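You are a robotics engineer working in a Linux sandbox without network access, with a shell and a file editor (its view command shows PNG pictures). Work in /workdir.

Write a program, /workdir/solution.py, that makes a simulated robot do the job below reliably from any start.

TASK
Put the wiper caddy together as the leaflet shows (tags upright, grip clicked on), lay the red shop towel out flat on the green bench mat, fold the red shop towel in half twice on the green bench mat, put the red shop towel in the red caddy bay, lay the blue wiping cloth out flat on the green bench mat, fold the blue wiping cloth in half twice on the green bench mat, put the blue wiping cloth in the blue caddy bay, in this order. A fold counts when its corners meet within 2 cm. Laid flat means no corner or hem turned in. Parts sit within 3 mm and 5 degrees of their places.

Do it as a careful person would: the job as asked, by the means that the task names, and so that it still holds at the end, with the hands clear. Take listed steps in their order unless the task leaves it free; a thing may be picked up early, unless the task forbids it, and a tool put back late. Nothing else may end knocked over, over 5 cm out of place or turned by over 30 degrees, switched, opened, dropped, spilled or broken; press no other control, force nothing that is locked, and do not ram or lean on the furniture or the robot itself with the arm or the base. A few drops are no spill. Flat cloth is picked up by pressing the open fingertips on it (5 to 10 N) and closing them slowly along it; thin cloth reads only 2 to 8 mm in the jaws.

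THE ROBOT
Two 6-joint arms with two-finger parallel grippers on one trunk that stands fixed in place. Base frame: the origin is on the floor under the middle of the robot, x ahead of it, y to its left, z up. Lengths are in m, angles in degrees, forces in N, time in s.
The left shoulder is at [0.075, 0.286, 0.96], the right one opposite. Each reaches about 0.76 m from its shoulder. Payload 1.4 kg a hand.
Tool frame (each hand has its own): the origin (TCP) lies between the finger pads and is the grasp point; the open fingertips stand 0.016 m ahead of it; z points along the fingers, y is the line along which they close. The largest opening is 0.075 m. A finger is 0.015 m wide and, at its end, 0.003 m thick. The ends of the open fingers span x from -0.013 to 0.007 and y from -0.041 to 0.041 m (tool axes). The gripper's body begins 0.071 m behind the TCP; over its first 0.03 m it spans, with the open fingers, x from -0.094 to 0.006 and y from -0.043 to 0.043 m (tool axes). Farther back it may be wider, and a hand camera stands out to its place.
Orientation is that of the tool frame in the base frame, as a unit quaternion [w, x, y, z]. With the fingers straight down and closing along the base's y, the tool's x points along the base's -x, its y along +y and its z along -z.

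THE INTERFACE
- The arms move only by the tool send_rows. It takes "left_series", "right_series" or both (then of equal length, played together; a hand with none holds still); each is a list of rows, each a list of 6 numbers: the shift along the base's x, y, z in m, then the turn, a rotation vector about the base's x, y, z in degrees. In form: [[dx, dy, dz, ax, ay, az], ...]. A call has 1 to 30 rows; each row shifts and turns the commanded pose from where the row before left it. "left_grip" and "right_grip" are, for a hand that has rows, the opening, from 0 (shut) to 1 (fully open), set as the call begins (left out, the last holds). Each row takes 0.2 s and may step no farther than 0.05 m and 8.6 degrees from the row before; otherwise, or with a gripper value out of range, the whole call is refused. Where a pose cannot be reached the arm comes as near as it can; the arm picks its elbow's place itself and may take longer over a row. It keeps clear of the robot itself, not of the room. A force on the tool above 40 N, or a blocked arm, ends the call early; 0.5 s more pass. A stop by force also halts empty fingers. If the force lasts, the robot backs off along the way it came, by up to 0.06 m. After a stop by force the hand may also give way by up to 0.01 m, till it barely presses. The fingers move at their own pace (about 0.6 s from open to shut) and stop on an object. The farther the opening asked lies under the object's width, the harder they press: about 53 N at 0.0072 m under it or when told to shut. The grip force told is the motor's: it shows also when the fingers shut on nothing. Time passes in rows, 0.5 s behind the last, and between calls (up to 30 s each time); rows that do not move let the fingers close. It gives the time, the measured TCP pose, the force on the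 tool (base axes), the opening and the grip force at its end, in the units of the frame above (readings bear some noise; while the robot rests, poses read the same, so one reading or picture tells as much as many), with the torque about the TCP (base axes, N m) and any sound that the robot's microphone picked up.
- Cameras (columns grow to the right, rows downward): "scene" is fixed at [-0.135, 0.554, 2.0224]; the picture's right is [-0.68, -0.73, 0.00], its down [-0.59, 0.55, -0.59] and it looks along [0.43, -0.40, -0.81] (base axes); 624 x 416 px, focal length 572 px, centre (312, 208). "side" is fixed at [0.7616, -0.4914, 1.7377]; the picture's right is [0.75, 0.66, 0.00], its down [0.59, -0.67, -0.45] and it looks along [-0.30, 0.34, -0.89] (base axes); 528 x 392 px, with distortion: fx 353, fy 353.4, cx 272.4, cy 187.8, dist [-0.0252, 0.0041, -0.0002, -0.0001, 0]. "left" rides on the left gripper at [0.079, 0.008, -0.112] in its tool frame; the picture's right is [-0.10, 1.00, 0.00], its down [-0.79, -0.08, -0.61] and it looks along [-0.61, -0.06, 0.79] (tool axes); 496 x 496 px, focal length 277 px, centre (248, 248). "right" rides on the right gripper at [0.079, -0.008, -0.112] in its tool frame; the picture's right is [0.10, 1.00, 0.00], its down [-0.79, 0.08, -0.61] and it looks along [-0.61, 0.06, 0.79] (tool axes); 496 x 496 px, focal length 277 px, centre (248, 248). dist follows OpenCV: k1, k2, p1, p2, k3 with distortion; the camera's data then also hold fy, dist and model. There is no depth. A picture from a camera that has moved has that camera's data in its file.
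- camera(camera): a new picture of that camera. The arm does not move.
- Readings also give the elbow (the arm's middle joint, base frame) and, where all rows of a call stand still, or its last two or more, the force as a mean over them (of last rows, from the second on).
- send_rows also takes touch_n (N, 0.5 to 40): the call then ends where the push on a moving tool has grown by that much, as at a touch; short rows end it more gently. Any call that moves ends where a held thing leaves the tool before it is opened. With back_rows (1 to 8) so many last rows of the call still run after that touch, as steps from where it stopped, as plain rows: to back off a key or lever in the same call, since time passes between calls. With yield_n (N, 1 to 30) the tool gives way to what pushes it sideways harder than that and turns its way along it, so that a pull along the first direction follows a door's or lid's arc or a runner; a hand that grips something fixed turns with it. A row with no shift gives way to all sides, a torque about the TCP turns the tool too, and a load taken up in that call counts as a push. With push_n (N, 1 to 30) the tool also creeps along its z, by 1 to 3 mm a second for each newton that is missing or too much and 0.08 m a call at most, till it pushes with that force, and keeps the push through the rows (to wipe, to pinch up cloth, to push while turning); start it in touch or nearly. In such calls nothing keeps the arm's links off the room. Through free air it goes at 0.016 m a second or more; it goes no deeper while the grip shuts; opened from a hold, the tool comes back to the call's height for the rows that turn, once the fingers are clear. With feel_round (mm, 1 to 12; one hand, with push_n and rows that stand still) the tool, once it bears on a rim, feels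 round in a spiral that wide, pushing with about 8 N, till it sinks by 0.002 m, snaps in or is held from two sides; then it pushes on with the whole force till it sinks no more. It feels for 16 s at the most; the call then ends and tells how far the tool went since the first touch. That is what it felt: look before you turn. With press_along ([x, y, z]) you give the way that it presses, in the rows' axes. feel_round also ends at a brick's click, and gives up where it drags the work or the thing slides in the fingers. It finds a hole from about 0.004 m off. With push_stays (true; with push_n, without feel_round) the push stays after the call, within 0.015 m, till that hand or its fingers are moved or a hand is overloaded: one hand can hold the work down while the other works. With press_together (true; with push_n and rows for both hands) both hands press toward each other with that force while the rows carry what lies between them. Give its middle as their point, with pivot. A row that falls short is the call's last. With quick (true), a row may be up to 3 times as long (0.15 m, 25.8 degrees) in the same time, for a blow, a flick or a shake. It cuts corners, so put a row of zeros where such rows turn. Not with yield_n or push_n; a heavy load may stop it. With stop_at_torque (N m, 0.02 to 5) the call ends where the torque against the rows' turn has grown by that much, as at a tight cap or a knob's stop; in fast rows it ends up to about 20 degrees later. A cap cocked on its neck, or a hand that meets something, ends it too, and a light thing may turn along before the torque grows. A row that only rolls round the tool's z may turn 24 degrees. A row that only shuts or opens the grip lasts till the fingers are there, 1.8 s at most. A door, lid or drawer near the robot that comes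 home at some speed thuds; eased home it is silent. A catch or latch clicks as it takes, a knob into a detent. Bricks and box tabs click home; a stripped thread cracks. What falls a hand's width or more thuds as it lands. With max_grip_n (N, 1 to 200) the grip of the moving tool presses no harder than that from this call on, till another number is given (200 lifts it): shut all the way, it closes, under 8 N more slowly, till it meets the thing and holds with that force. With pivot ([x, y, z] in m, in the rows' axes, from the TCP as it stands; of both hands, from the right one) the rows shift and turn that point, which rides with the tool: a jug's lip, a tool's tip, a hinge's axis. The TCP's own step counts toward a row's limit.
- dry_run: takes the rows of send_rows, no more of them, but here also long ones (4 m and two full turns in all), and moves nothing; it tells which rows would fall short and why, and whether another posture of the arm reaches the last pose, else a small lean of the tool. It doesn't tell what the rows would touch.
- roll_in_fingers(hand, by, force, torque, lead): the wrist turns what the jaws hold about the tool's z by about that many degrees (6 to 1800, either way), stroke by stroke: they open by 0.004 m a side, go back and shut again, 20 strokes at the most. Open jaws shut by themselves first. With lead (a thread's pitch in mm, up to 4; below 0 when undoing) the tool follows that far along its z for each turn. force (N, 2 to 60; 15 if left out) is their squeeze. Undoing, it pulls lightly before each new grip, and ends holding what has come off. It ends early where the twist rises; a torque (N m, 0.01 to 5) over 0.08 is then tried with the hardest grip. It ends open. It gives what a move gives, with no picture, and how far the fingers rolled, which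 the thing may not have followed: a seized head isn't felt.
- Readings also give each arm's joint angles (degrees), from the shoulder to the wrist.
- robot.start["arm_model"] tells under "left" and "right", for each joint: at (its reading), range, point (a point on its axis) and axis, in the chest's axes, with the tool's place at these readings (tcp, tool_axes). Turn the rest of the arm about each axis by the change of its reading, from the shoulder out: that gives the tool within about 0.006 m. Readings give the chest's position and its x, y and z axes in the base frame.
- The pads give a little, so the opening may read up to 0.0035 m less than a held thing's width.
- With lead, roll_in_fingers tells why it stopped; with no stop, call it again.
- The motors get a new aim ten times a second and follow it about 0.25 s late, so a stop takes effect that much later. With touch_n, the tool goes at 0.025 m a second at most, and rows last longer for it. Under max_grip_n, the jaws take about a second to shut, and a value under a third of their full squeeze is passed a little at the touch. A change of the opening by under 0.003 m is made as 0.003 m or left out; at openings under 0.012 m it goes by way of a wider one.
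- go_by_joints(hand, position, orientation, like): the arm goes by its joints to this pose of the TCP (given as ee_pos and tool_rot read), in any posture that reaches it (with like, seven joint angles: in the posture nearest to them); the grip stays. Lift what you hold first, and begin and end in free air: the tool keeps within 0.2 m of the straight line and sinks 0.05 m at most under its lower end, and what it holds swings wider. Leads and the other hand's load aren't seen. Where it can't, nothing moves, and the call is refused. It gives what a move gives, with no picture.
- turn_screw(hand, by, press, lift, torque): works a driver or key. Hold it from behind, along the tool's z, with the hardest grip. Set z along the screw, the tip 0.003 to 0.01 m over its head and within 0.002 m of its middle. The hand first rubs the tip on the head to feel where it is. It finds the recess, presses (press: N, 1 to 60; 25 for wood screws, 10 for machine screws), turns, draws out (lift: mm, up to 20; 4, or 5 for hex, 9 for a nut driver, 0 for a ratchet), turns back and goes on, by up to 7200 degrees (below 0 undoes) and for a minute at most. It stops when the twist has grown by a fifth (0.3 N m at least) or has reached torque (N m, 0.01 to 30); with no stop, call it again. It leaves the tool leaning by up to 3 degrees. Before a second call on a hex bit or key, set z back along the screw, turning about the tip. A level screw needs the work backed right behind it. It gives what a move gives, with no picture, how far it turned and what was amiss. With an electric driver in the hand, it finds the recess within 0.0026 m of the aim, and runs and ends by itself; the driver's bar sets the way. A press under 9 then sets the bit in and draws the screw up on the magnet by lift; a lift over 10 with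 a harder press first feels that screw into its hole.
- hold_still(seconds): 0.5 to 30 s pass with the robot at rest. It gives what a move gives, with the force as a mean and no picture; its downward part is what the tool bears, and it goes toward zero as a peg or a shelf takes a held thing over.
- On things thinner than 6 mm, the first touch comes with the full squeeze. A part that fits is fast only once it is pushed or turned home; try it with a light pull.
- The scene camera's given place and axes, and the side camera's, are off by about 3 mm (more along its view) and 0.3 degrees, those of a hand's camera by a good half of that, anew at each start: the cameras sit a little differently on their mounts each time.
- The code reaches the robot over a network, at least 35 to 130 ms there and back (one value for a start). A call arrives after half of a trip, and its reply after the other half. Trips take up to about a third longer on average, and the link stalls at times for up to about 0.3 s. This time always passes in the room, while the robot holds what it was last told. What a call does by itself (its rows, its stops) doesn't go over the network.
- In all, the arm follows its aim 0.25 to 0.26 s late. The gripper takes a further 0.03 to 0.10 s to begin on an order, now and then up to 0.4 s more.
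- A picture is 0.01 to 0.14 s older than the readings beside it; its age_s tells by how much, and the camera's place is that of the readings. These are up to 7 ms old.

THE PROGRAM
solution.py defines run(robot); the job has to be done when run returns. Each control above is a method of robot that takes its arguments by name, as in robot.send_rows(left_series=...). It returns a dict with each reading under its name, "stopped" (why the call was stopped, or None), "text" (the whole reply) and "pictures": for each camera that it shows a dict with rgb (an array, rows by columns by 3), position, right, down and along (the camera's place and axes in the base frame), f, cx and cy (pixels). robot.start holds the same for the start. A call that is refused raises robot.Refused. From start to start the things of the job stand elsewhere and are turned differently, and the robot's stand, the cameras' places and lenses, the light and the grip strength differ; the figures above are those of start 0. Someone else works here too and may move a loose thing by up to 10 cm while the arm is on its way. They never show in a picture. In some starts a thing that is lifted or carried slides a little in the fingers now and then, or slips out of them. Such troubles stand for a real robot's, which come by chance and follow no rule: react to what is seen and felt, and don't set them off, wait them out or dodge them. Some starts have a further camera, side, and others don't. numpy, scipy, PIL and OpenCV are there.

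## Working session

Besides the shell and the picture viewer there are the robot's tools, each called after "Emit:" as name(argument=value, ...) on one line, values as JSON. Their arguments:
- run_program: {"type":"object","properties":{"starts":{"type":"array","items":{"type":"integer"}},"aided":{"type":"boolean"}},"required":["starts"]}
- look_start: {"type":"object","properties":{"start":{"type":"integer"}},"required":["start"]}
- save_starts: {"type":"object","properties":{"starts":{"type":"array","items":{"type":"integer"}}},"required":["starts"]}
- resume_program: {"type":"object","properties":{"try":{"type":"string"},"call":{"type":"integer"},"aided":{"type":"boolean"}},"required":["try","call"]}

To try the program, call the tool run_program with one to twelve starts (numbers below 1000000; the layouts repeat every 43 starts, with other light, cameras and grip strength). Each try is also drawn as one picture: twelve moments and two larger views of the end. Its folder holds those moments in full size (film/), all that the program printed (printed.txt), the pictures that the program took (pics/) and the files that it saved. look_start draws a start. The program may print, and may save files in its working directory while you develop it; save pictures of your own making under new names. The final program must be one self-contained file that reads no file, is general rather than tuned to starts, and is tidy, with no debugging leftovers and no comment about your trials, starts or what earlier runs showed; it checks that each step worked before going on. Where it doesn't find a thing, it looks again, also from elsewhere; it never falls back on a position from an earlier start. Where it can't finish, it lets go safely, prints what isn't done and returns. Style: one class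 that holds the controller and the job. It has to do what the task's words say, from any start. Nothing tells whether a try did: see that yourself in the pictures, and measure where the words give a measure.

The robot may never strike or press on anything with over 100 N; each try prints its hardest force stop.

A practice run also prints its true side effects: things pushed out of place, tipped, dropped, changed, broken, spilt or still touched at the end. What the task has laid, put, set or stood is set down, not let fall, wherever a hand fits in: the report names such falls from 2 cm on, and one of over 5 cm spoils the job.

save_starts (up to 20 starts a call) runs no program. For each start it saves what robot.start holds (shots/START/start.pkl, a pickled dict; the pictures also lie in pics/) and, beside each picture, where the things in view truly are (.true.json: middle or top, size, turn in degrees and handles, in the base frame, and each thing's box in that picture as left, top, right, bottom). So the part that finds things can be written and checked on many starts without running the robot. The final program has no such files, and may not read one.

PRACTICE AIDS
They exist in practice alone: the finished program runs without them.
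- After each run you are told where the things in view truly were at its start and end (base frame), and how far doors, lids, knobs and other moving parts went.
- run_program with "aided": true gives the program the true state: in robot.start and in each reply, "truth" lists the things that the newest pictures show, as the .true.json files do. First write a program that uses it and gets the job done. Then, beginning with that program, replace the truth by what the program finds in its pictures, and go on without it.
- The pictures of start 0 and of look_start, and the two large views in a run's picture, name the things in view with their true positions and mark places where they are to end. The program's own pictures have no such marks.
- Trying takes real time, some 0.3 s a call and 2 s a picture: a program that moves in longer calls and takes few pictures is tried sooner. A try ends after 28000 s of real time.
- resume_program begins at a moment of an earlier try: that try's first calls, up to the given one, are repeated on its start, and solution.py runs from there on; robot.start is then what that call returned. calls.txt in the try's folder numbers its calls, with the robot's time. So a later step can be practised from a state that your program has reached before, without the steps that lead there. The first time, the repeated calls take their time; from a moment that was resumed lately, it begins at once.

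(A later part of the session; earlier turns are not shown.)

View /workdir/v/a.png

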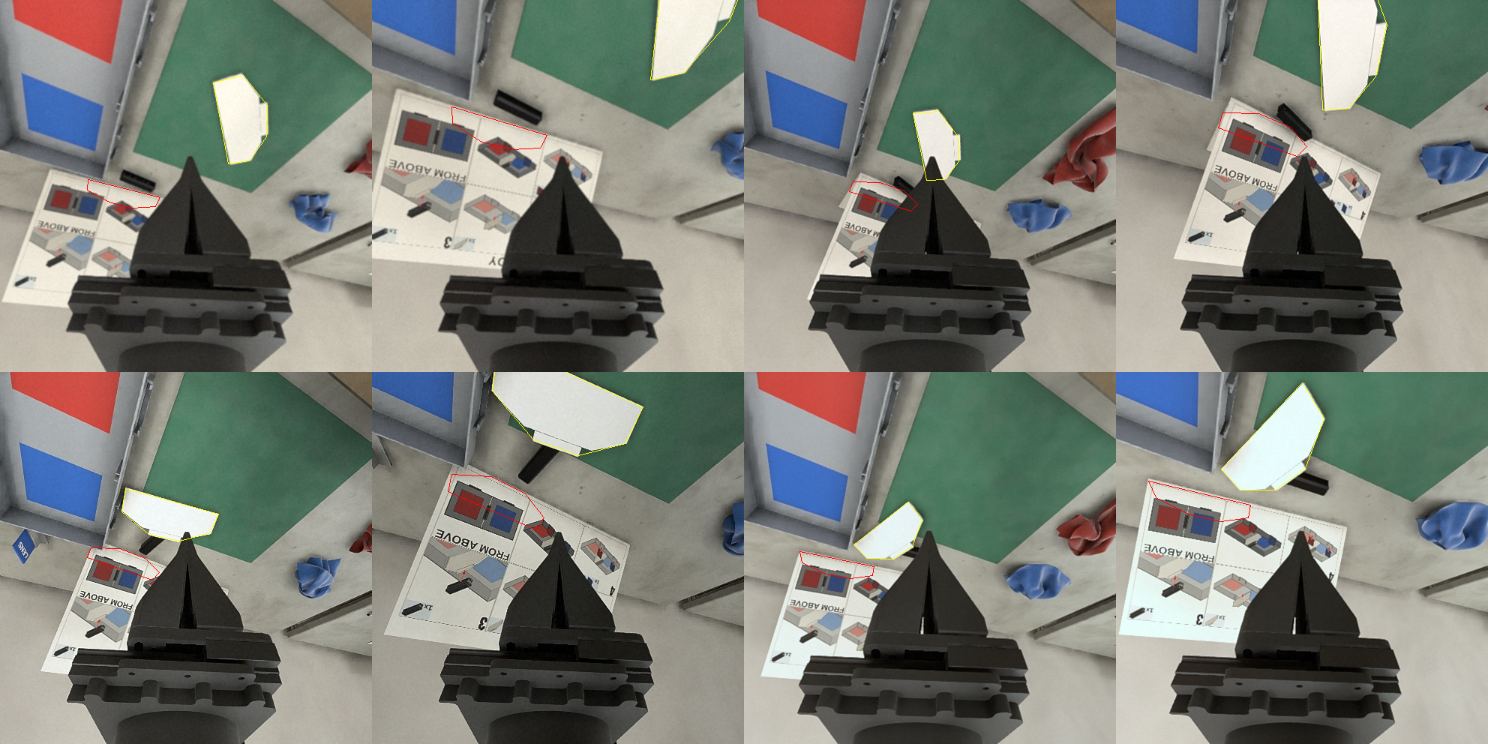

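```bash
cd /workdir; cat dev/ed.py; cat src/40_cloth.py src/50_fold.py src/60_job.py
```

```text
def sub(f,a,b,c=1):
    f='/workdir/'+f; s=open(f).read(); assert s.count(a)>=1,(f,a); open(f,'w').write(s.replace(a,b) if c==0 else s.replace(a,b,c))
def between(f,a,b,new):
    f='/workdir/'+f; s=open(f).read(); i=s.index(a); k=s.index(b,i) if b else len(s); open(f,'w').write(s[:i]+new+s[k:])
HEAD,PARTS,CORE,ASM,CLOTH,FOLD=['src/'+n+'.py' for n in '10_head 15_parts 20_core 30_assembly 40_cloth 50_fold'.split()]

    # ------------------------------------------------------------ finding and pinching cloth

    def survey(self, colour):
        """The shape of a cloth on the mat, from both hands' cameras."""
        self.move({hand: self.within_reach(hand, (np.array([-0.13, 0.13 * SIDE[hand], 0.33]),
                                                  hand_rotation(-20 * SIDE[hand])), 4.0) for hand in HANDS},
                  openings=dict.fromkeys(HANDS, 0.0))
        views = [self.look(hand) for hand in HANDS]
        if views[1]['caddy moved']:
            self.find_caddy()
        return self.whole_cloth(colour, views)

    def whole_cloth(self, colour, views):
        """The cloth's shape, with further looks at whatever part of it the views miss; None if it is nowhere
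        to be seen but on its bay's floor, which has its colour."""
        places = [(-0.08, 0.33), (0.17, 0.33), (0.0, 0.0), self.caddy[0][:2], (0.05, 0.45), (0.2, 0.1)]
        alike = [box_corners(bay_floor(self.caddy, colour), np.r_[2 * PATCH_HALF, 0]),
                 box_corners(self.seat_of(colour + ' tag'), PART_SIZE[colour + ' tag'])]
        for place in places + [None]:
            cloth = cloth_shape(colour, [{**view, colour: view[colour] > covered(view, alike)} for view in views])
            if place is None or cloth and len(cloth['unseen']) < 4:
                return cloth
            if cloth:
                place = 0.7 * cloth['unseen'][len(cloth['unseen']) // 2] + 0.3 * cloth['middle']
            hand = 'left' if place[1] > -0.02 else 'right'
            self.move({hand: self.view_pose(hand, at_height(place, 0), 0.4), OTHER[hand]: self.park_pose(OTHER[hand])})
            views.append(self.look(hand))

    @staticmethod
    def on_cloth(point, rotation):
        """The pose at which the fingertips' lowest edge lies on flat cloth at a point."""
        height = CLOTH_TOP + max(-0.007 * rotation[2, 0], 0.013 * rotation[2, 0])
        return at_height(point, height) - FINGERTIP * rotation[:, 2], rotation

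    def over_cloth(self, hand, point, height, yaw, lean, tilt=np.zeros(3)):
        """A pose with the fingertips at a height over flat cloth, leaning less where the trunk is in the way."""
        for lean in np.arange(lean, -31, -5):
            pose = shifted(self.on_cloth(point, tipped(tilt) @ hand_rotation(yaw, lean)), height * Z)
            pose = self.within_reach(hand, pose, 2.0, FINGERTIP)
            if self.trunk_gap(hand, pose) > 0.027:
                break
        return pose

    def stances(self, hand, choices, opening):
        """For choices of (cost, yaw, points): the ways to set both fingertips level on the cloth
        at those points, as (cost, poses, the arm's balls at each), cheapest first."""
        found = []
        for (cost, yaw, points), lean in itertools.product(choices, range(-30, 51, 10)):
            poses = [self.on_cloth(point, hand_rotation(yaw, lean)) for point in points]
            if arm_joints(hand, compose(self.bench, poses[0]))[1] > -0.2:
                room = min(self.room(hand, pose) for pose in poses)
                if room > 3:
                    found.append((cost + (lean / 22) ** 2 + max(0, 12 - room) / 10, poses))
        clear = ((cost, poses, [self.balls(hand, pose) for pose in poses])
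                 for cost, poses in sorted(found, key=lambda stance: stance[0])
                 if all(self.trunk_gap(hand, pose) > 0.035 and self.gap_to_things(hand, pose, opening) > 0.008 for pose in poses))
        return list(itertools.islice(clear, 45))

    def pinch_stances(self, hand, cloth, target, width, yaw=None):
        """The stances for pinching near a target, with the ridge along yaw if that is given."""
        ahead = self.bearing(hand, at_height(target, 0))
        first = ahead if yaw is None else ahead + wrap(yaw - ahead, 180)
        choices = []
        for off in range(-165, 181, 15):
            spot = pinch_spot(cloth, target, first + off, width)
            cost = length(spot - target) / 0.012 + abs(off) / 120 + (0 if yaw is None else abs(wrap(off, 180)) / 14)
            choices.append((cost, first + off, [spot]))
        return self.stances(hand, choices, width)

    @staticmethod
    def best_stance(stances, gap=0.03):
        """Of each hand's stances the cheapest that keep the arms apart: their poses (None if there are none) and cost."""
        for chosen in sorted(itertools.product(*stances.values()), key=lambda chosen: sum(stance[0] for stance in chosen)):
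            if len(chosen) == 1 or min(map(ball_gap, chosen[0][2], chosen[1][2])) > gap:
                return {hand: stance[1] for hand, stance in zip(stances, chosen)}, sum(stance[0] for stance in chosen)
        return None, np.inf

    def stroke(self, paths, opening, force):
        """Press the fingertips on the cloth at the first of each hand's poses, and slide it through the others."""
        say('STROKE', opening, {h: self.wrist_state(h, p[0]).round().tolist() for h, p in paths.items()})
        self.plan({hand: path[0] for hand, path in paths.items()})
        ways = {hand: unit(path[-1][0] - path[0][0]) for hand, path in paths.items()}
        if not self.hover({hand: shifted(path[0], -0.015 * ways[hand]) for hand, path in paths.items()}, opening):
            return False
        trail = {hand: self.trail(hand) for hand in paths}
        self.press({hand: path[0] for hand, path in paths.items()}, force)
        say('STROKE on', [((self.pose(h)[0] - paths[h][0][0]) * 1000).round() for h in paths])
        self.move({hand: [shifted(self.pushing(hand, pose, force * (0.9 * ways[hand] - Z)), trail[hand]) for pose in path[1:]]
                   for hand, path in paths.items()}, speed=0.06)
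        lack = {hand: np.clip((path[-1][0] - self.pose(hand)[0]) @ ways[hand], 0, 0.015) for hand, path in paths.items()}
        if max(lack.values()) > 0.003:
            self.move({hand: shifted(self.aim(hand), lack[hand] * ways[hand]) for hand in paths}, speed=0.05)
        say('STROKE off', [((self.pose(h)[0] - paths[h][-1][0]) * 1000).round() for h in paths])
        self.lift_off(paths)
        return True

    def lift_off(self, hands):
        self.move({hand: [shifted(self.pose(hand), rise * Z) for rise in (0.012, 0.06)] for hand in hands}, speed=0.12)

    def hover(self, poses, opening):
        """Bring the hands to just above poses on the bench."""
        height = max(0.1, min(self.pose(hand)[0][2] for hand in poses) - 0.18)
        return self.move({hand: [shifted(pose, height * Z), shifted(pose, 0.014 * Z)] for hand, pose in poses.items()},
                         openings=dict.fromkeys(poses, opening), max_grip_n=200)

    def holds_cloth(self, hands):
        return all(0.0008 < self.opening(hand) < 0.025 for hand in hands)

    def press(self, poses, force):
        """Set the fingertips down at the poses and press on the bench."""
        trail = {hand: self.aim(hand)[0] - self.pose(hand)[0] for hand in poses}
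        return self.move({hand: [shifted(pose, trail[hand]), shifted(self.pushing(hand, pose, -force * Z), trail[hand])]
                          for hand, pose in poses.items()}, speed=0.035)

    def pinch(self, poses, middle, width=PINCH_WIDTH):
        """Press the open fingertips on the cloth and close them, after a miss again nearer its middle;
        tells whether every hand has caught it."""
        poses, empty = dict(poses), list(poses)
        if not self.hover(poses, width):
            return False
        for attempt in range(3):
            self.press({hand: poses[hand] for hand in empty}, PINCH_FORCE)
            self.set_fingers(dict.fromkeys(empty, 0.0))
            empty = [hand for hand in poses if not self.holds_cloth([hand])]
            if not empty or attempt == 2:
                break
            self.move({hand: shifted(poses[hand], 0.02 * Z) for hand in empty}, openings=dict.fromkeys(empty, 0.015))
            for hand in empty:
                poses[hand] = shifted(poses[hand], 0.006 * unit(at_height(middle - poses[hand][0][:2], 0)))
            self.move({hand: [shifted(poses[hand], rise * Z) for rise in (0.03, 0.014)] for hand in empty},
                      openings=dict.fromkeys(empty, width + 0.004 * attempt))
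        self.move({hand: shifted(pose, 0.03 * Z) for hand, pose in poses.items()}, speed=0.1, openings=dict.fromkeys(poses, 0.0))
        return self.holds_cloth(poses)

    def let_go(self, hands, width=0.03):
        self.set_fingers(dict.fromkeys(hands, width))
        self.shift(hands, 0.08 * Z)

    def put_down(self, hands):
        """Give up a grip: lower whatever cloth the hands hold, and let go of it."""
        self.move({hand: shifted(self.pose(hand), (0.012 - self.tips(hand)[2]) * Z) for hand in hands}, speed=0.08)
        self.let_go(hands)
        return False

    # ------------------------------------------------------------ spreading a cloth

    def draw_out(self, cloth):
        """Lift a heap by a jutting corner and trail it across the mat; gives the places where it was let go."""
        hand = 'left' if cloth['middle'][1] > 0.0 else 'right'
        choices = []
        for corner in cloth['corners']:
            for cost, poses, _ in self.pinch_stances(hand, cloth, corner['point'] + 0.02 * corner['inward'], 0.05)[:1]:
                merit = length(corner['point'] - cloth['middle']) + 0.06 * corner_merit(corner) - 0.012 * cost
                choices.append((merit + self.random.normal(0, 0.005), poses))
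        choices = choices or self.pinch_stances(hand, cloth, cloth['middle'], 0.05)[:1]
        if not choices:
            raise RuntimeError(f"the {cloth['colour']} cloth is out of reach")
        return self.trail_over_mat(hand, max(choices, key=lambda choice: choice[0])[1][0], cloth['middle'])

    def trail_over_mat(self, hand, pose, middle):
        """Pinch a cloth with one hand and trail it across the mat; gives the places where it was let go."""
        self.park(OTHER[hand])
        self.plan({hand: pose})
        if self.pinch({hand: pose}, middle, 0.05):
            side = SIDE[hand]
            route = [at_height(0.6 * middle + 0.4 * pose[0][:2], 0.4), (0, -0.13 * side, 0.41),
                     (0, 0.12 * side, 0.06), (0, 0.01 + 0.15 * side, 0.026)]
            self.move({hand: [self.reach_down(hand, point) for point in route]})
        self.let_go([hand], 0.05)
        return [self.tips(hand)[:2]]

    def plan_lay(self, cloth, handled):
        """Both hands' poses for pinching the ends of a hem, one not handled just now if possible,
        and the way along x (1 or -1) that this hem faces; the poses are None if there is no such pair."""
        hems = [(merit * 0.45 ** sum(any(length(end['point'] - place) < 0.07 for place in handled) for end in ends), *ends)
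                for merit, *ends in likely_hems(cloth)]
        best, plan = 0, (None, 0)
        for merit, a, b in sorted(hems, key=lambda hem: -hem[0])[:5]:
            along = unit(b['point'] - a['point'])
            inward = np.array([-along[1], along[0]])
            ends = [end['point'] + 0.018 * end['inward'] + (PINCH_WIDTH / 2 + OVERHANG - 0.013) * inward for end in (a, b)]
            for left, right in (ends, ends[::-1]):
                if merit > best and abs(wrap(heading(left - right) - 90)) < (100 if cloth['area'] < 0.045 else 55):
                    poses, cost = self.best_stance({
                        'left': self.pinch_stances('left', cloth, left, PINCH_WIDTH, heading(right - left)),
                        'right': self.pinch_stances('right', cloth, right, PINCH_WIDTH, heading(left - right))})
                    if merit / (1 + 0.1 * cost) > best:
                        best = merit / (1 + 0.1 * cost)
                        plan = {hand: path[0] for hand, path in poses.items()}, np.sign(cross(inward, right - left))
        return plan

    def lay_out(self, cloth, grips, way):
        """Lift the cloth by the ends of a hem, pull that taut and trail the cloth onto the mat. The hands then
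        draw back, so that the hem comes to lie outward. Gives the places where the cloth was let go."""
        self.plan(grips)
        if not self.pinch(grips, cloth['middle']):
            self.put_down(HANDS)
            return [pose[0][:2] for pose in grips.values()]
        line = self.tips('left') - self.tips('right')
        swing = wrap(90 - heading(line))
        yaws = {hand: np.clip(self.wrist_state(hand, grips[hand])[3] + swing + 28 * SIDE[hand], -85, 85) - 28 * SIDE[hand]
                for hand in HANDS}
        leans = {'left': 16 * (yaws['left'] < -60), 'right': 6 * (yaws['right'] > 60)}
        landing = np.array([np.clip(self.bench[0][0] + way * 0.16, 0.245, 0.58) - self.bench[0][0],
                            max(0, length(line) - 0.24) / 2, 0])
        ahead, hanging, width = way * X, CLOTH_SIDE - PINCH_WIDTH - OVERHANG, min(length(line), 0.3)
        trail = dict.fromkeys(HANDS, 0)

        def step(back, height, tilt=0):
            return {hand: shifted(self.over_cloth(hand, landing - back * ahead + SIDE[hand] * width / 2 * Y, height,
                                                  yaws[hand], leans[hand], tilt * ahead), trail[hand]) for hand in HANDS}

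        self.follow([{hand: shifted(self.aim(hand), 0.08 * Z) for hand in HANDS}, step(0.22, hanging + 0.07)])
        trail = {hand: self.trail(hand) * [1, 0, 1] for hand in HANDS}
        for _ in range(5):
            width += 0.025
            self.follow([step(0.22, hanging + 0.07)], speed=0.1)
            reached = length(self.tips('left') - self.tips('right'))
            if width - reached > 0.015 or width > 0.3:
                break
        width = reached + 0.012
        say('PINCH width', round(reached, 3), [self.opening(hand) for hand in HANDS], way, yaws)
        laid = self.follow([step(0.24, hanging + 0.015), step(0.195, hanging - 0.02), step(0.025, 0.035, -15), step(0, 0.018, -15),
                            step(0.014, 0.008, -12), step(0.022, 0.005, -6), step(0.03, 0.004)], speed=0.16)
        if not laid:
            self.put_down(HANDS)
        elif reached > 0.215 and max(map(self.opening, HANDS)) < 0.0032:
            trail, width = dict.fromkeys(HANDS, 0), reached
            self.press(step(0.03, 0), 3)
            self.set_fingers(dict.fromkeys(HANDS, PINCH_WIDTH + 0.004))
            self.lift_off(HANDS)
        else:
            say('NOWIPE')
            self.let_go(HANDS)
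        return [np.array([0.11 * way, 0.12 * side]) for side in (1, -1)]

    def stretch(self, cloth, way, drag=0.0):
        """Slide the hem that faces this way along x outward, keeping it taut, until the cloth is drawn tight
< truncated lines 245-319 >
        if grips is None:
            return False
        self.plan({hand: path[0] for hand, path in grips.items()})
        if not self.pinch({hand: path[0] for hand, path in grips.items()}, cloth['middle']):
            return self.put_down(HANDS)
        width = length(self.tips('left') - self.tips('right'))
        hanging, spine = (CLOTH_SIDE - PINCH_WIDTH) / 2, np.clip(0.455 - self.bench[0][0], -0.02, 0.12)
        trail = dict.fromkeys(HANDS, 0)

        def step(along, height, tilt=0, stretch=0.012):
            return {hand: shifted(self.over_cloth(hand, (spine + along, 0.015 + SIDE[hand] * (width + stretch) / 2), height,
                                                  -90 * SIDE[hand], 11 + 7 * SIDE[hand], tilt * X), trail[hand]) for hand in HANDS}

        self.follow([{hand: shifted(self.aim(hand), 0.11 * Z) for hand in HANDS}, step(-hanging - 0.045, hanging + 0.02)], speed=0.12)
        self.shot('up1')
        trail = {hand: self.trail(hand) * [1, 0, 1] for hand in HANDS}
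        self.follow([step(-hanging - 0.04, hanging + 0.006), step(0.01 - hanging, hanging - 0.015),
                     step(-0.03, 0.03, 35), step(0, 0.006, 35)], speed=0.1)
        held = self.holds_cloth(HANDS)
        self.follow([step(0, 0.009, 35, 0)], openings=dict.fromkeys(HANDS, 0.016), rest=1)
        self.follow([step(0.02, 0.025, 35, 0), step(0.02, 0.1, 18, 0)], speed=0.1)
        return held

    def take_hems(self, colour, hem, ahead):
        """Pinch the hems of the strip with the right hand; gives the place, or None if that failed. A pinch catches
        only the layer that the fingertips stand on, so they first push the upper hem back off the lower one."""
        def at(inside, height=0.0):
            return self.over_cloth('right', hem + inside * ahead, height, heading(ahead), 20)

        self.hover({'right': at(HEM_HOLD)}, PINCH_WIDTH)
        aim = hem_edges(self.picture('right'), colour, hem, ahead)[0] + HEM_HOLD + 0.0015
        for _ in range(9):
            if abs(aim) > 0.03:
                break
            trail = self.trail('right')
            self.press({'right': at(aim)}, 2.5)
            off = self.pose('right')[0] - at(0)[0]
            inside = off @ ahead
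            lower, upper = hem_edges(self.picture('right'), colour, hem + np.clip(off[2], -0.003, 0.002) * Z, ahead)
            depth, step = inside - lower, upper - lower
            say('PINCH probe', *(np.round(np.array([depth, step, lower, off[2], off[1], aim]) * 1000, 1)))
            if step < HEM_STEP - 0.003 and depth < step + 0.004:
                aim += step + 0.006 - depth
            elif step < HEM_STEP - 0.003:
                goal = inside + HEM_STEP + 0.001 - step
                self.move({'right': shifted(self.pushing('right', at(goal), 2 * (0.6 * ahead - Z)), trail)}, speed=0.04)
                lack = (at(goal)[0] - self.pose('right')[0]) @ ahead
                if lack > 0.0025:
                    self.shift(['right'], lack * ahead, speed=0.04)
                say('PINCH push', round(lack * 1000, 1), round((at(goal)[0] - self.pose('right')[0]) @ ahead * 1000, 1))
                aim = min(aim, lower + HEM_HOLD + 0.005)
            elif not HEM_HOLD - 0.0018 < depth < step - 0.0015:
                aim += 0.7 * (HEM_HOLD - depth)
            else:
                self.move({'right': shifted(self.pushing('right', at(inside), -PINCH_FORCE * Z), trail)}, speed=0.05)
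                self.set_fingers({'right': 0.0})
                self.move({'right': at(inside, 0.025)}, speed=0.08, openings={'right': 0.0})
                view = self.picture('right')
                below = hem + (lower + 0.004) * ahead + np.linspace(-0.01, 0.01, 9)[:, None] * np.cross(Z, ahead)
                say('PINCHH', self.opening('right'), sample(view[colour], project(view, below))); self.corners('hem')
                if self.holds_cloth(['right']) and sample(view[colour], project(view, below)).mean() < 0.3:
                    return hem + inside * ahead
                if self.holds_cloth(['right']):
                    break
            self.move({'right': [shifted(self.pose('right'), 0.01 * Z), at(aim - 0.006, 0.012)]},
                      speed=0.08, openings={'right': PINCH_WIDTH})
        self.put_down(['right'])
        return None

    def fold_again(self, cloth):
        """Lift the strip by the middle of its hems and of its spine, and trail it onto the mat toward the right."""
        corners = np.c_[cloth_corners(cloth), np.full(4, CLOTH_TOP)]
        left = unit(corners[0] + corners[1] - corners[2] - corners[3])
        ahead, yaw = np.cross(left, Z), heading(left) - 90
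        stances = self.stances('left', [(0, yaw, [corners[::3].mean(0) - 0.028 * ahead])], PINCH_WIDTH)
        if not stances:
            return False
        far = stances[0][1][0]
        self.park('left')
        hem = self.take_hems(cloth['colour'], corners[1:3].mean(0), ahead)
        if hem is None:
            return False
        turns = sorted(itertools.product(range(0, 61, 5), range(0, 46, 5), range(-30, 31, 15)),
                       key=lambda choice: np.hypot(choice[0], choice[1] - 20) + 0.7 * abs(choice[2]))
        aside = (shifted(self.on_cloth(hem, tipped(-tilt * left) @ hand_rotation(yaw + skew, lean)), 0.005 * Z)
                 for tilt, lean, skew in turns)
        aside = next((pose for pose in aside if self.room('right', pose) > 2 and self.arm_gap({'right': pose, 'left': far}) > 0.014
                      and self.trunk_gap('right', pose) > 0.025 and self.gap_to_things('right', pose, 0) > 0.008), None)
        if aside is None:
            say('PINCH no room')
            return self.put_down(['right'])
        self.move({'right': [shifted(self.aim('right'), -0.01 * Z), aside],
                   'left': [shifted(far, 0.03 * ahead + 0.15 * left + 0.15 * Z), shifted(far, 0.015 * ahead + 0.05 * left + 0.03 * Z)]},
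                  openings={'left': PINCH_WIDTH + 0.002})
        self.move({'left': shifted(far, 0.016 * Z)}, speed=0.1)
        for attempt in range(3):
            self.press({'left': far}, PINCH_FORCE + 1)
            self.set_fingers({'left': 0.0})
            if self.holds_cloth(['left']):
                break
            self.move({'left': shifted(far, 0.02 * Z)}, speed=0.1)
            self.move({'left': shifted(far, 0.016 * Z)}, openings={'left': PINCH_WIDTH + 0.008}, rest=1)
        say('PINCHS', self.opening('left'), self.wrist_state('right', aside).round(), self.wrist_state('left', far).round(), self.wrist_state('left', self.pose('left')).round()); self.shot('spine', ['left'])
        if not self.holds_cloth(HANDS):
            return self.put_down(HANDS)
        width, middle = length(self.tips('right') - self.tips('left')), (self.tips('right') + self.tips('left')) / 2
        hanging, end = (CLOTH_SIDE - PINCH_WIDTH) / 2, 0.02

        def step(along, height, tilt, stretch=self.taut):
            return {'right': self.over_cloth('right', (middle[0] - (width + stretch) / 2, end - along), height, 0, 20, -tilt * Y),
                    'left': self.over_cloth('left', (middle[0] + (width + stretch) / 2, end - along), height, 0, 2, (45 - tilt) * Y)}

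        held = self.follow([step(end - middle[1], 0.03, 30), step(end - middle[1], 0.11, 30), step(-hanging - 0.05, hanging + 0.02, 30)],
                           speed=0.1, openings=dict.fromkeys(HANDS, 0.0))
        self.shot('up2', ['right'])
        if not (held and self.follow([step(-hanging - 0.045, hanging + 0.006, 30), step(0.015 - hanging, hanging - 0.02, 35),
                                      step(-0.03, 0.03, 55), step(0, 0.008, 55)], speed=0.1)):
            return self.put_down(HANDS)
        say('PINCH down', [self.wrist_state(h, self.pose(h)).round() for h in HANDS], self.arm_gap({}), self.gap_to_things('right', self.pose('right'), 0.02))
        held = self.holds_cloth(HANDS)
        self.follow([step(0, 0.011, 55, 0)], openings=dict.fromkeys(HANDS, 0.02), rest=1)
        self.follow([step(0.025, 0.025, 55, 0), step(0.025, 0.1, 40, 0)], speed=0.1)
        return held

    def scoop(self, cloth):
        """Slide a finger of the right hand under the spine of the folded cloth and grip all its layers."""
        corners = np.c_[cloth_corners(cloth), np.full(4, MAT_TOP)]
        left = unit(corners[0] + corners[1] - corners[2] - corners[3])
        spine = corners[2:].mean(0) - SCOOP_ASIDE * np.cross(left, Z)

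        def blade(inside, height, tilt, opening=0.05):
            rotation = tipped(-tilt * left) @ hand_rotation(heading(left) - 90)
            return spine + inside * left + height * Z + rotation @ [0, opening / 2 + 0.003, -FINGERTIP - 0.002], rotation

        tilt = next((tilt for tilt in range(66, 44, -3) if self.room('right', blade(-0.007, 0, tilt)) > 2
                     and self.gap_to_things('right', blade(-0.007, 0, tilt), 0.05) > 0.004), None)
        if tilt is None:
            return False
        self.park('left')
        self.move({'right': [blade(-0.007, 0.09, tilt), blade(-0.007, 0.008, tilt)]}, openings={'right': 0.05}, max_grip_n=200)
        trail = self.trail('right')
        self.move({'right': shifted(blade(-0.007, -0.003, tilt), trail)}, speed=0.03)
        off = self.pose('right')[0] - blade(-0.007, 0, tilt)[0]
        say('PINCH scoop', tilt, trail, off); self.shot('scoop', ['right'])
        trail[2] += off[2]
        self.move({'right': [shifted(blade(inside, height, tilt), trail) for inside, height in ((-0.004, 0.0015), (self.deep, 0.003))]}, speed=0.06)
        self.shot('in', ['right'])
        self.move({'right': shifted(blade(self.deep, 0.014, tilt - 8), trail)}, speed=0.06)
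        self.move({'right': shifted(blade(self.deep + 0.002, 0.026, tilt - 16, 0.0), trail)}, speed=0.05, openings={'right': 0.0}, rest=1)
        say('PINCHE', self.opening('right')); self.shot('shut', ['right'])
        return self.holds_cloth(['right']) or self.put_down(['right'])

    def stow(self, cloth):
        """Carry the folded cloth by its spine, and trail it over the wall into its bay."""
        def step(y, height, tilt):
            point = carried(self.caddy, [BAY_X[cloth['colour']] - SCOOP_ASIDE, y, 0])
            return {'right': self.over_cloth('right', point, height, heading(self.caddy[1][:, 0]), 6, -tilt * self.caddy[1][:, 1])}

        if not self.scoop(cloth):
            return False
        held = self.follow([step(0.28, 0.07, 40), step(0.19, 0.13, 35), step(0.11, 0.14, 35)], speed=0.12)
        self.shot('over', ['right', 'scene'])
        held = held and self.follow([step(0.06, 0.115, 40), step(0.015, 0.075, 40)], speed=0.08)
        self.shot('rim', ['right', 'scene'])
        held = held and self.follow([step(-0.015, 0.04, 38), step(-0.04, 0.022, 33)], speed=0.06) and self.holds_cloth(['right'])
        self.shot('down', ['right', 'scene'])
        self.set_fingers({'right': 0.017})
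        self.move({'right': [shifted(self.aim('right'), rise * Z - 0.012 * self.caddy[1][:, 1]) for rise in (0.022, 0.14)]}, speed=0.1)
        return held

    def lies_in_bay(self, colour):
        """Whether the cloth is seen to lie folded within its bay."""
        floor = bay_floor(self.caddy, colour)
        self.move({'right': self.view_pose('right', floor[0], 0.36, heading(floor[1][:, 0]), 0)}, openings={'right': 0.0})
        view = self.look('right')
        tag = covered(view, [box_corners(self.seat_of(colour + ' tag'), PART_SIZE[colour + ' tag'])])
        cloth = cloth_shape(colour, [{**view, colour: view[colour] > tag}])
        if cloth is None:
            return False
        outline = carried(inverse(floor), np.c_[cloth['outline'], np.zeros(len(cloth['outline']))])[:, :2]
        say('BAY', outline.min(0), outline.max(0), cloth['area']); self.corners('bay')
        return np.all(abs(outline) < [0.097, 0.105]) and np.ptp(outline[:, 0]) < 0.175 and 0.0175 < cloth['area'] < 0.028

    def fetch_back(self, colour):
        """Take a cloth out of its bay and onto the mat; gives it as it then lies."""
        for attempt in range(3):
            middle = bay_floor(self.caddy, colour)[0][:2] + 0.015 * attempt * Y[:2]
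            for _, poses, _ in self.stances('right', [(0, yaw, [middle]) for yaw in range(-180, 180, 15)], 0.05)[:1]:
                self.trail_over_mat('right', poses[0], middle)
            cloth = self.survey(colour)
            if cloth:
                return cloth
        raise RuntimeError(f'the {colour} cloth is not to be found')

    def put_away(self, colour):
        """Lay a cloth flat, fold it twice and put it in its bay; where a step comes out wrong, begin again."""
        cloth = self.whole_cloth(colour, [])
        for attempt in range(FOLD_ROUNDS):
            self.pics = False
            cloth, slack = self.spread(cloth or self.fetch_back(colour)), self.slack + 0.001 * attempt
            self.pics = True
            for folds, fold in enumerate((self.fold_once, self.fold_again), 1):
                say('ACT fold%d' % folds)
                done = fold(cloth)
                cloth = self.survey(colour)
                if not (done and cloth and lies_folded(cloth, folds, slack)):
                    break
            else:
                say('ACT stow')
                self.empty_bays = [bay for bay in self.empty_bays if bay != colour]
                if self.stow(cloth) and self.lies_in_bay(colour):
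                    return
                cloth = self.survey(colour)
        raise RuntimeError(f'the {colour} cloth does not come to lie folded in its bay')

    # ------------------------------------------------------------ the job

    def withdraw(self):
        """Set down whatever the hands still hold, and take them clear of the work."""
        for hand in HANDS:
            if self.reading[hand + '_grip_force'] > 3 and self.opening(hand) > 0.001:
                self.fly({hand: self.reach_down(hand, [0, 0.08 * SIDE[hand], 0.1])}, CARRY_HEIGHT)
                self.shift([hand], -0.08 * Z, speed=0.05)
                self.let_go([hand], self.opening(hand) + 0.02)
        self.fly({hand: self.park_pose(hand) for hand in HANDS})

    def work(self):
        """Do the steps of the job in their order, and tell which of them are left undone."""
        steps = [('find the mat and the caddy', self.calibrate, ())]
        steps += [(f'fit the {name}', self.assemble, (name,)) for name in PART_SIZE]
        steps += [(f'lay flat, fold and stow the {colour} cloth', self.put_away, (colour,)) for colour in BAY_X]
        for number, (_, step, arguments) in enumerate(steps):
            try:
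                step(*arguments)
            except Exception as trouble:
                print(f'Stopped: {trouble}. Not done:', '; '.join(words for words, _, _ in steps[number:]))
                break
        else:
            print('The caddy is put together and both cloths lie folded in their bays.')
        self.withdraw()
```

```bash
cd /workdir; sed -n '/def stretch/,/def take_hems/p' src/50_fold.py | head -92; sed -n 75,90p src/10_head.py; sed -n '/^def cloth_shape/,$p' src/10_head.py; cat exp/batch046.py
```

```text
    def stretch(self, cloth, way, drag=0.0):
        """Slide the hem that faces this way along x outward, keeping it taut, until the cloth is drawn tight
        and then dragged so much farther; tells whether the hands could do that."""
        first, second, third, fourth = np.roll(hem_faults(cloth)[0], 2 - int(way), 0)
        sides = [second - first, third - second, fourth - third, first - fourth]
        turned = np.mean([wrap(heading(side), 90) for side in sides])
        outward, along = way * toward(turned / 2)[:2], way * toward(turned / 2 + 90)[:2]
        goal = way * np.clip(way * ((third + fourth) / 2 + (CLOTH_SIDE + drag) * outward),
                             [CLOTH_SIDE / 2 - 0.012, -0.016], [MAT_HALF - 0.006, 0.016]) - 0.006 * outward
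        for opening in (0.064, 0.0):
            stances = {}
            for hand, tip, end in zip(HANDS[::-int(way)], (first, second), (-along, along)):
                inner = cloth['outline'][length(cloth['outline'] - tip + 0.085 * end).argmin()]
                start = tip + (0.007 + opening / 2) * unit(inner - tip) - 0.006 * outward
                finish = goal + (CLOTH_SIDE / 2 - 0.002 - opening / 2) * end
                points = [start, finish - 0.85 * ((finish - start) @ outward) * outward, finish]
                square = wrap(heading(inner - tip) + 90, 180)
                stances[hand] = self.stances(hand, [(abs(off) / 120, square + off, points)
                                                    for off in ([0] if opening else range(-105, 106, 15))], opening)
            paths = self.best_stance(stances, 0.017)[0]
            if paths:
                return self.stroke(paths, opening, 5.0 if opening else 3.5)
        return False

    def pull_apart(self, cloth):
        """Slide the ends of the shorter side hem apart until it is tight; tells whether the hands could do that."""
        tips, _, short, _ = hem_faults(cloth)
        tips = tips[:2] if short[0] > short[2] else tips[2:]
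        along = unit(tips[1] - tips[0])
        inside = 0.012 * np.array([-along[1], along[0]])
        middle = np.clip(tips.mean(0), [-0.015, -1], [0.015, 1])
        routes = [[tip + inside - 0.006 * end, middle + inside + (CLOTH_SIDE / 2 - 0.004) * end]
                  for tip, end in zip(tips, (-along, along))]
        paths = min((self.best_stance({hand: self.stances(hand, [(abs(yaw) / 150, yaw, route) for yaw in range(-120, 121, 20)], 0.0)
                                       for hand, route in zip(hands, routes)}, 0.017)
                     for hands in (HANDS, HANDS[::-1])), key=lambda choice: choice[1])[0]
        return paths is not None and self.stroke(paths, 0.0, 3.5)

    def smooth(self, cloth, way, strokes):
        """The next stroke for a cloth that was laid down by the hem that faces this way; tells whether one was made."""
        short = hem_faults(cloth)[2]
        if strokes == 0:
            say('ACT S', int(-way), 4)
            return self.stretch(cloth, -way, 0.012)
        if strokes < 3 and short[::2].max() > 0.01 and self.random.random() < 0.7:
            say('ACT S', 0, 9)
            return self.pull_apart(cloth)
        return strokes == 1 and (say('ACT S', int(way), 4) or self.stretch(cloth, way))

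    def spread(self, cloth):
        """Lay a cloth out flat on the mat; gives it as it then lies."""
        colour, handled, way, strokes = cloth['colour'], [], 0, 0
        for _ in range(SPREAD_STEPS):
            if lies_flat(cloth):
                return cloth
            tips, blunt, short, dent = hem_faults(cloth)
            whole = cloth['area'] > 0.042 and blunt.max() < 0.018 and abs(short[1::2]).max() < 0.03
            if abs(cloth['middle']).max() > MAT_HALF:
                handled, way = self.draw_out(cloth), 0
            elif whole and way and self.smooth(cloth, way, strokes):
                strokes += 1
            else:
                grips, way = self.plan_lay(cloth, handled)
                say('ACT lay', int(way))
                handled, strokes = self.lay_out(cloth, grips, way) if grips else self.draw_out(cloth), 0
            cloth = self.survey(colour) or self.fetch_back(colour)
        raise RuntimeError(f'the {colour} cloth does not come to lie flat')

    # ------------------------------------------------------------ folding and stowing

    def fold_once(self, cloth):
        """Lift the flat cloth by the middle of its left and right hems, and trail it onto the mat away from the robot."""
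        corners = cloth_corners(cloth)
        ends = {'left': corners[:2].mean(0) - [0.002, 0], 'right': corners[2:].mean(0) - [0.002, 0]}
        inward = {hand: unit(ends[OTHER[hand]] - ends[hand]) for hand in HANDS}
        grips = self.best_stance({hand: self.stances(hand, [(0, heading(inward[hand]), [ends[hand] + 0.017 * inward[hand]])], PINCH_WIDTH)
                                  for hand in HANDS})[0]
        if grips is None:
            return False
        self.plan({hand: path[0] for hand, path in grips.items()})
        if not self.pinch({hand: path[0] for hand, path in grips.items()}, cloth['middle']):
            return self.put_down(HANDS)
        width = length(self.tips('left') - self.tips('right'))
        hanging, spine = (CLOTH_SIDE - PINCH_WIDTH) / 2, np.clip(0.455 - self.bench[0][0], -0.02, 0.12)
        trail = dict.fromkeys(HANDS, 0)

        def step(along, height, tilt=0, stretch=0.012):
            return {hand: shifted(self.over_cloth(hand, (spine + along, 0.015 + SIDE[hand] * (width + stretch) / 2), height,
                                                  -90 * SIDE[hand], 11 + 7 * SIDE[hand], tilt * X), trail[hand]) for hand in HANDS}

        self.follow([{hand: shifted(self.aim(hand), 0.11 * Z) for hand in HANDS}, step(-hanging - 0.045, hanging + 0.02)], speed=0.12)
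        self.shot('up1')
FOLDED_SIZE = CLOTH_SIDE / np.array([(1, 1), (2, 1), (2, 2)])
PINCH_WIDTH, PINCH_FORCE = 0.036, 7.0
OVERHANG, HEM_HOLD, HEM_STEP, SCOOP_ASIDE = 0.01, 0.007, 0.012, 0.015
SPREAD_STEPS, FOLD_ROUNDS = 50, 6
MAP_LOW, MAP_HIGH, MAP_STEP = np.array([-0.3, -0.46]), np.array([0.38, 0.6]), 0.0015


# ---------------------------------------------------------------- geometry

def unit(vector):
    vector = np.asarray(vector, float)
    return vector / (np.linalg.norm(vector, axis=-1, keepdims=True) + 1e-12)


def length(vector):
    return np.linalg.norm(vector, axis=-1)
def cloth_shape(colour, views):
    """A cloth as seen from above: its mask on the bench's map, outline, area, middle and corners,
    and the points of the outline beyond which no view has seen; None if there is no cloth."""
    grid = level_grid(MAP_LOW, MAP_HIGH, MAP_STEP, CLOTH_TOP)
    share, known = np.ones(grid.shape[:2], np.float32), np.zeros(grid.shape[:2], bool)
    for view in views:
        pixels = project(view, grid)
        clear = sample(view['clear'].astype(np.float32), pixels) > 0.99
        share = np.where(clear, np.minimum(share, sample(view[colour].astype(np.float32), pixels)), share)
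        known |= clear
    mask = cv2.morphologyEx((known & (share > 0.5)).astype(np.uint8), cv2.MORPH_OPEN, disc(1))
    lines = cv2.findContours(cv2.morphologyEx(mask, cv2.MORPH_CLOSE, disc(2)), cv2.RETR_EXTERNAL, cv2.CHAIN_APPROX_NONE)[0]
    line = max(lines, key=cv2.contourArea, default=None)
    if line is None or cv2.contourArea(line) * MAP_STEP ** 2 < 0.005:
        return None
    mask = cv2.drawContours(np.zeros_like(mask), [line], -1, 1, -1)
    cells = line[:, 0, ::-1]
    outline = even_loop(MAP_LOW + MAP_STEP * cells)
    return {'colour': colour, 'mask': mask, 'outline': outline, 'area': mask.sum() * MAP_STEP ** 2,
            'depth': cv2.distanceTransform(mask, cv2.DIST_L2, 5) * MAP_STEP,
            'middle': grid[mask > 0].mean(0)[:2], 'corners': outline_corners(outline),
            'unseen': (MAP_LOW + MAP_STEP * cells)[cv2.erode(known.astype(np.uint8), disc(2))[tuple(cells.T)] == 0]}


def on_map(image, points):
    return sample(image, ((np.asarray(points)[..., :2] - MAP_LOW) / MAP_STEP)[..., ::-1])


def pinch_spot(cloth, target, yaw, width):
    """The point nearest the target at which both fingertips, that far apart, come down on the cloth."""
    points = level_grid(target - 0.06, target + 0.06, 0.002, 0.0).reshape(-1, 3)
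    depth = np.min([on_map(cloth['depth'], points + way * (width / 2 + 0.002) * toward(yaw + 90) + end * toward(yaw))
                    for way in (1, -1) for end in (-0.007, 0.005)], 0)
    return points[np.argmin(length(points[:, :2] - target) + 10 * np.maximum(0.008 - depth, 0)), :2]


def even_loop(points):
    """A closed line, smoothed, running anticlockwise in steps of one millimetre."""
    points = gaussian_filter1d(points, 1.2, axis=0, mode='wrap')
    if cross(points, np.roll(points, -1, 0)).sum() < 0:
        points = points[::-1]
    points = np.r_[points, points[:1]]
    run = np.r_[0, np.cumsum(length(np.diff(points, axis=0)))]
    return np.stack([np.interp(np.arange(0, run[-1], 0.001), run, axis) for axis in points.T], 1)


def fit_line(points):
    """A point on the best line through the points, and its direction from the first toward the last."""
    middle = points.mean(0)
    direction = np.linalg.svd(points - middle, full_matrices=False)[2][0]
    return middle, direction * np.sign(direction @ (points[-1] - points[0]))


def outline_corners(outline):
    """The jutting corners of an outline, with the direction of both sides and how far each runs straight."""
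    back, ahead = outline - np.roll(outline, 14, 0), np.roll(outline, -14, 0) - outline
    bend = np.degrees(np.arctan2(cross(back, ahead), (back * ahead).sum(1)))
    corners = []
    for index in np.flatnonzero((bend > 28) & (bend == maximum_filter1d(bend, 31, mode='wrap'))):
        sides, runs = [], []
        for way in (-1, 1):
            points = outline[(index + way * np.arange(4, 400)) % len(outline)]
            sides.append(fit_line(points[:28])[1])
            runs.append(next((n for n in range(16, 390, 4)
                              if abs(cross(unit(points[n] - points[0]), points[:n] - points[0])).max() > 0.002 + 2e-5 * n),
                             390) * 0.001)
        corners.append({'index': index, 'point': outline[index], 'sides': sides, 'runs': runs,
                        'inward': unit(sides[0] + sides[1]),
                        'angle': np.degrees(np.arccos(np.clip(sides[0] @ sides[1], -1, 1)))})
    return corners


def corner_merit(corner):
    """How much a corner of the outline looks like a corner of the cloth itself, from 0 to 1."""
    square = np.exp(-((corner['angle'] - 90) / 20) ** 2)
    pointed = np.clip((100 - corner['angle']) / 30, 0, 1)
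    return square * np.prod(np.minimum(1, np.array(corner['runs']) / 0.06)) + 0.35 * pointed * (1 - square)


def likely_hems(cloth):
    """Pairs of the outline's corners with their merit, those first that most look like the ends of one hem."""
    hems = []
    for a, b in itertools.permutations(cloth['corners'], 2):
        span = b['point'] - a['point']
        between = np.roll(cloth['outline'], -a['index'], 0)[:(b['index'] - a['index']) % len(cloth['outline'])]
        bulge = cross(between - a['point'], unit(span)).max()
        share = length(span) / CLOTH_SIDE
        straight = np.exp(-bulge / 0.025) * share ** 2
        if share > 0.4:
            merit = (0.25 + corner_merit(a)) * (0.25 + corner_merit(b)) * (0.15 + straight if share < 1.05 else 0.05)
            hems.append((merit, a, b))
    return sorted(hems, key=lambda hem: -hem[0])


def cloth_corners(cloth):
    """The corners of the four-sided figure that best fits a cloth's outline: far left, near left, near right, far right."""
    outline = cloth['outline']
    yaw = wrap(cv2.minAreaRect(outline.astype(np.float32))[2], 90)
    tips = [(outline @ toward(yaw + 45 + 90 * k)[:2]).argmax() for k in range(4)]
    lines = []
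    for first, last in zip(np.roll(tips, 1), tips):
        side = np.roll(outline, -first, 0)[:max((last - first) % len(outline), 12)]
        lines.append(fit_line(side[len(side) // 12:-(len(side) // 12)]))
    return np.array([a + along * cross(b - a, across) / max(cross(along, across), 0.1)
                     for (a, along), (b, across) in zip(lines, lines[1:] + lines[:1])])


def rectangle_faults(cloth, depth, width):
    """How a cloth's outline differs from a rectangle that lies square to the robot: by how much each side
    is too long (left, near, right, far), how much of each corner is missing, and its deepest dent or bulge."""
    corners, outline = cloth_corners(cloth), cloth['outline']
    sides = np.roll(corners, -1, 0) - corners
    off = cross(outline[:, None] - corners, unit(sides)).max(1)
    return length(sides) - [depth, width] * 2, length(outline[:, None] - corners).min(0), abs(off).max()


def hem_faults(cloth):
    """For a cloth that lies nearly open: its four tips in the order of cloth_corners(), how much of each
    is turned in, and how much too short and how dented the hem is that follows each."""
    outline = cloth['outline']
    yaw = wrap(cv2.minAreaRect(outline.astype(np.float32))[2], 90)
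    ends, blunt = [], []
    for k in range(4):
        diagonal = toward(yaw + 45 + 90 * k)[:2]
        out = outline @ diagonal
        ends.append(out.argmax())
        blunt.append(np.ptp(cross(outline[out > out.max() - 0.01], diagonal)) / 2 - 0.012)
    tips = outline[ends]
    hems = np.roll(tips, -1, 0) - tips
    dents = [abs(cross(np.roll(outline, -first, 0)[:(last - first) % len(outline) + 1] - outline[first], unit(hem))).max()
             for first, last, hem in zip(ends, np.roll(ends, -1), hems)]
    return tips, np.array(blunt), CLOTH_SIDE - length(hems), np.array(dents)


def lies_flat(cloth):
    """Whether a cloth lies on the mat, square to the robot, with no corner or hem turned in."""
    tips, blunt, short, dent = hem_faults(cloth)
    return (blunt.max() < 0.007 and abs(short).max() < 0.01 and dent.max() < 0.009 and abs(tips).max() < MAT_HALF + 0.006
            and abs(wrap(heading(tips[0] - tips[1]), 90)) < 12)


def lies_folded(cloth, folds, slack):
    """Whether a cloth lies square on the mat with the outline that it has after so many clean folds."""
    sides, missing, dent = rectangle_faults(cloth, *FOLDED_SIZE[folds])
    return (sides.min() > -0.008 - slack and sides.max() < 0.011 + slack and missing.max() < 0.007 + 0.003 * folds + slack
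            and dent < 0.006 + 0.002 * folds + slack and abs(cloth['outline']).max() < MAT_HALF + 0.003 + slack)


def hem_edges(view, colour, point, inward):
    """How far inward of a point a folded cloth begins, and how far the dark edge of its upper layer lies."""
    reach = np.arange(-0.03, 0.04, 0.0005)
    lines = point + reach[:, None] * inward + np.linspace(-0.011, 0.011, 15)[:, None, None] * np.cross(Z, inward)
    cloth, light = (sample(image.astype(np.float32), project(view, lines)).reshape(3, 5, -1).mean(1)
                    for image in (view[colour], np.log(view['image'].max(2) + 10)))
    lower = reach[(cloth > 0.5).argmax(1)]
    dark = cv2.morphologyEx(light, cv2.MORPH_BLACKHAT, np.ones((1, 9))) * (reach > lower[:, None] + 0.003)
    upper = np.where(dark.max(1) > 0.08, reach[dark.argmax(1)], lower)
    say('PINCH edges', (lower * 1000).round(1), (upper * 1000).round(1), dark.max(1).round(2))
    return np.median(lower), np.median(upper)
class Late(Exception): pass
def run(robot):
    j=Dev(robot); j.calibrate(); j.mark('cal'); mock='mock' in os.getcwd()
    s=int(os.getcwd().split('start')[-1]); j.random=np.random.default_rng(s)
    j.taut=(0.0,0.006)[s//2%2]; j.slack=0.015; say('VAR',j.taut)
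    survey=j.survey
    def timed(c):
        r=survey(c)
        if j.reading['time']>620 and not j.pics and not lies_flat(r): raise Late
        return r
    Dev.survey=lambda self,c: timed(c)
    try:
        for col in ('red','blue')[::1-2*(s%2)]:
            j.nm=NAME[col]; say('ACT',col); j.put_away(col)
    except (Late,RuntimeError) as e:
        say('END',repr(e))
        if mock:
            cloth=survey(col); j.stretch(cloth,1); j.stretch(cloth,-1); j.fold_once(cloth); j.fold_again(cloth); j.stow(cloth); j.lies_in_bay(col); Dev.survey=lambda self,c: survey(c); j.fetch_back(col)
```

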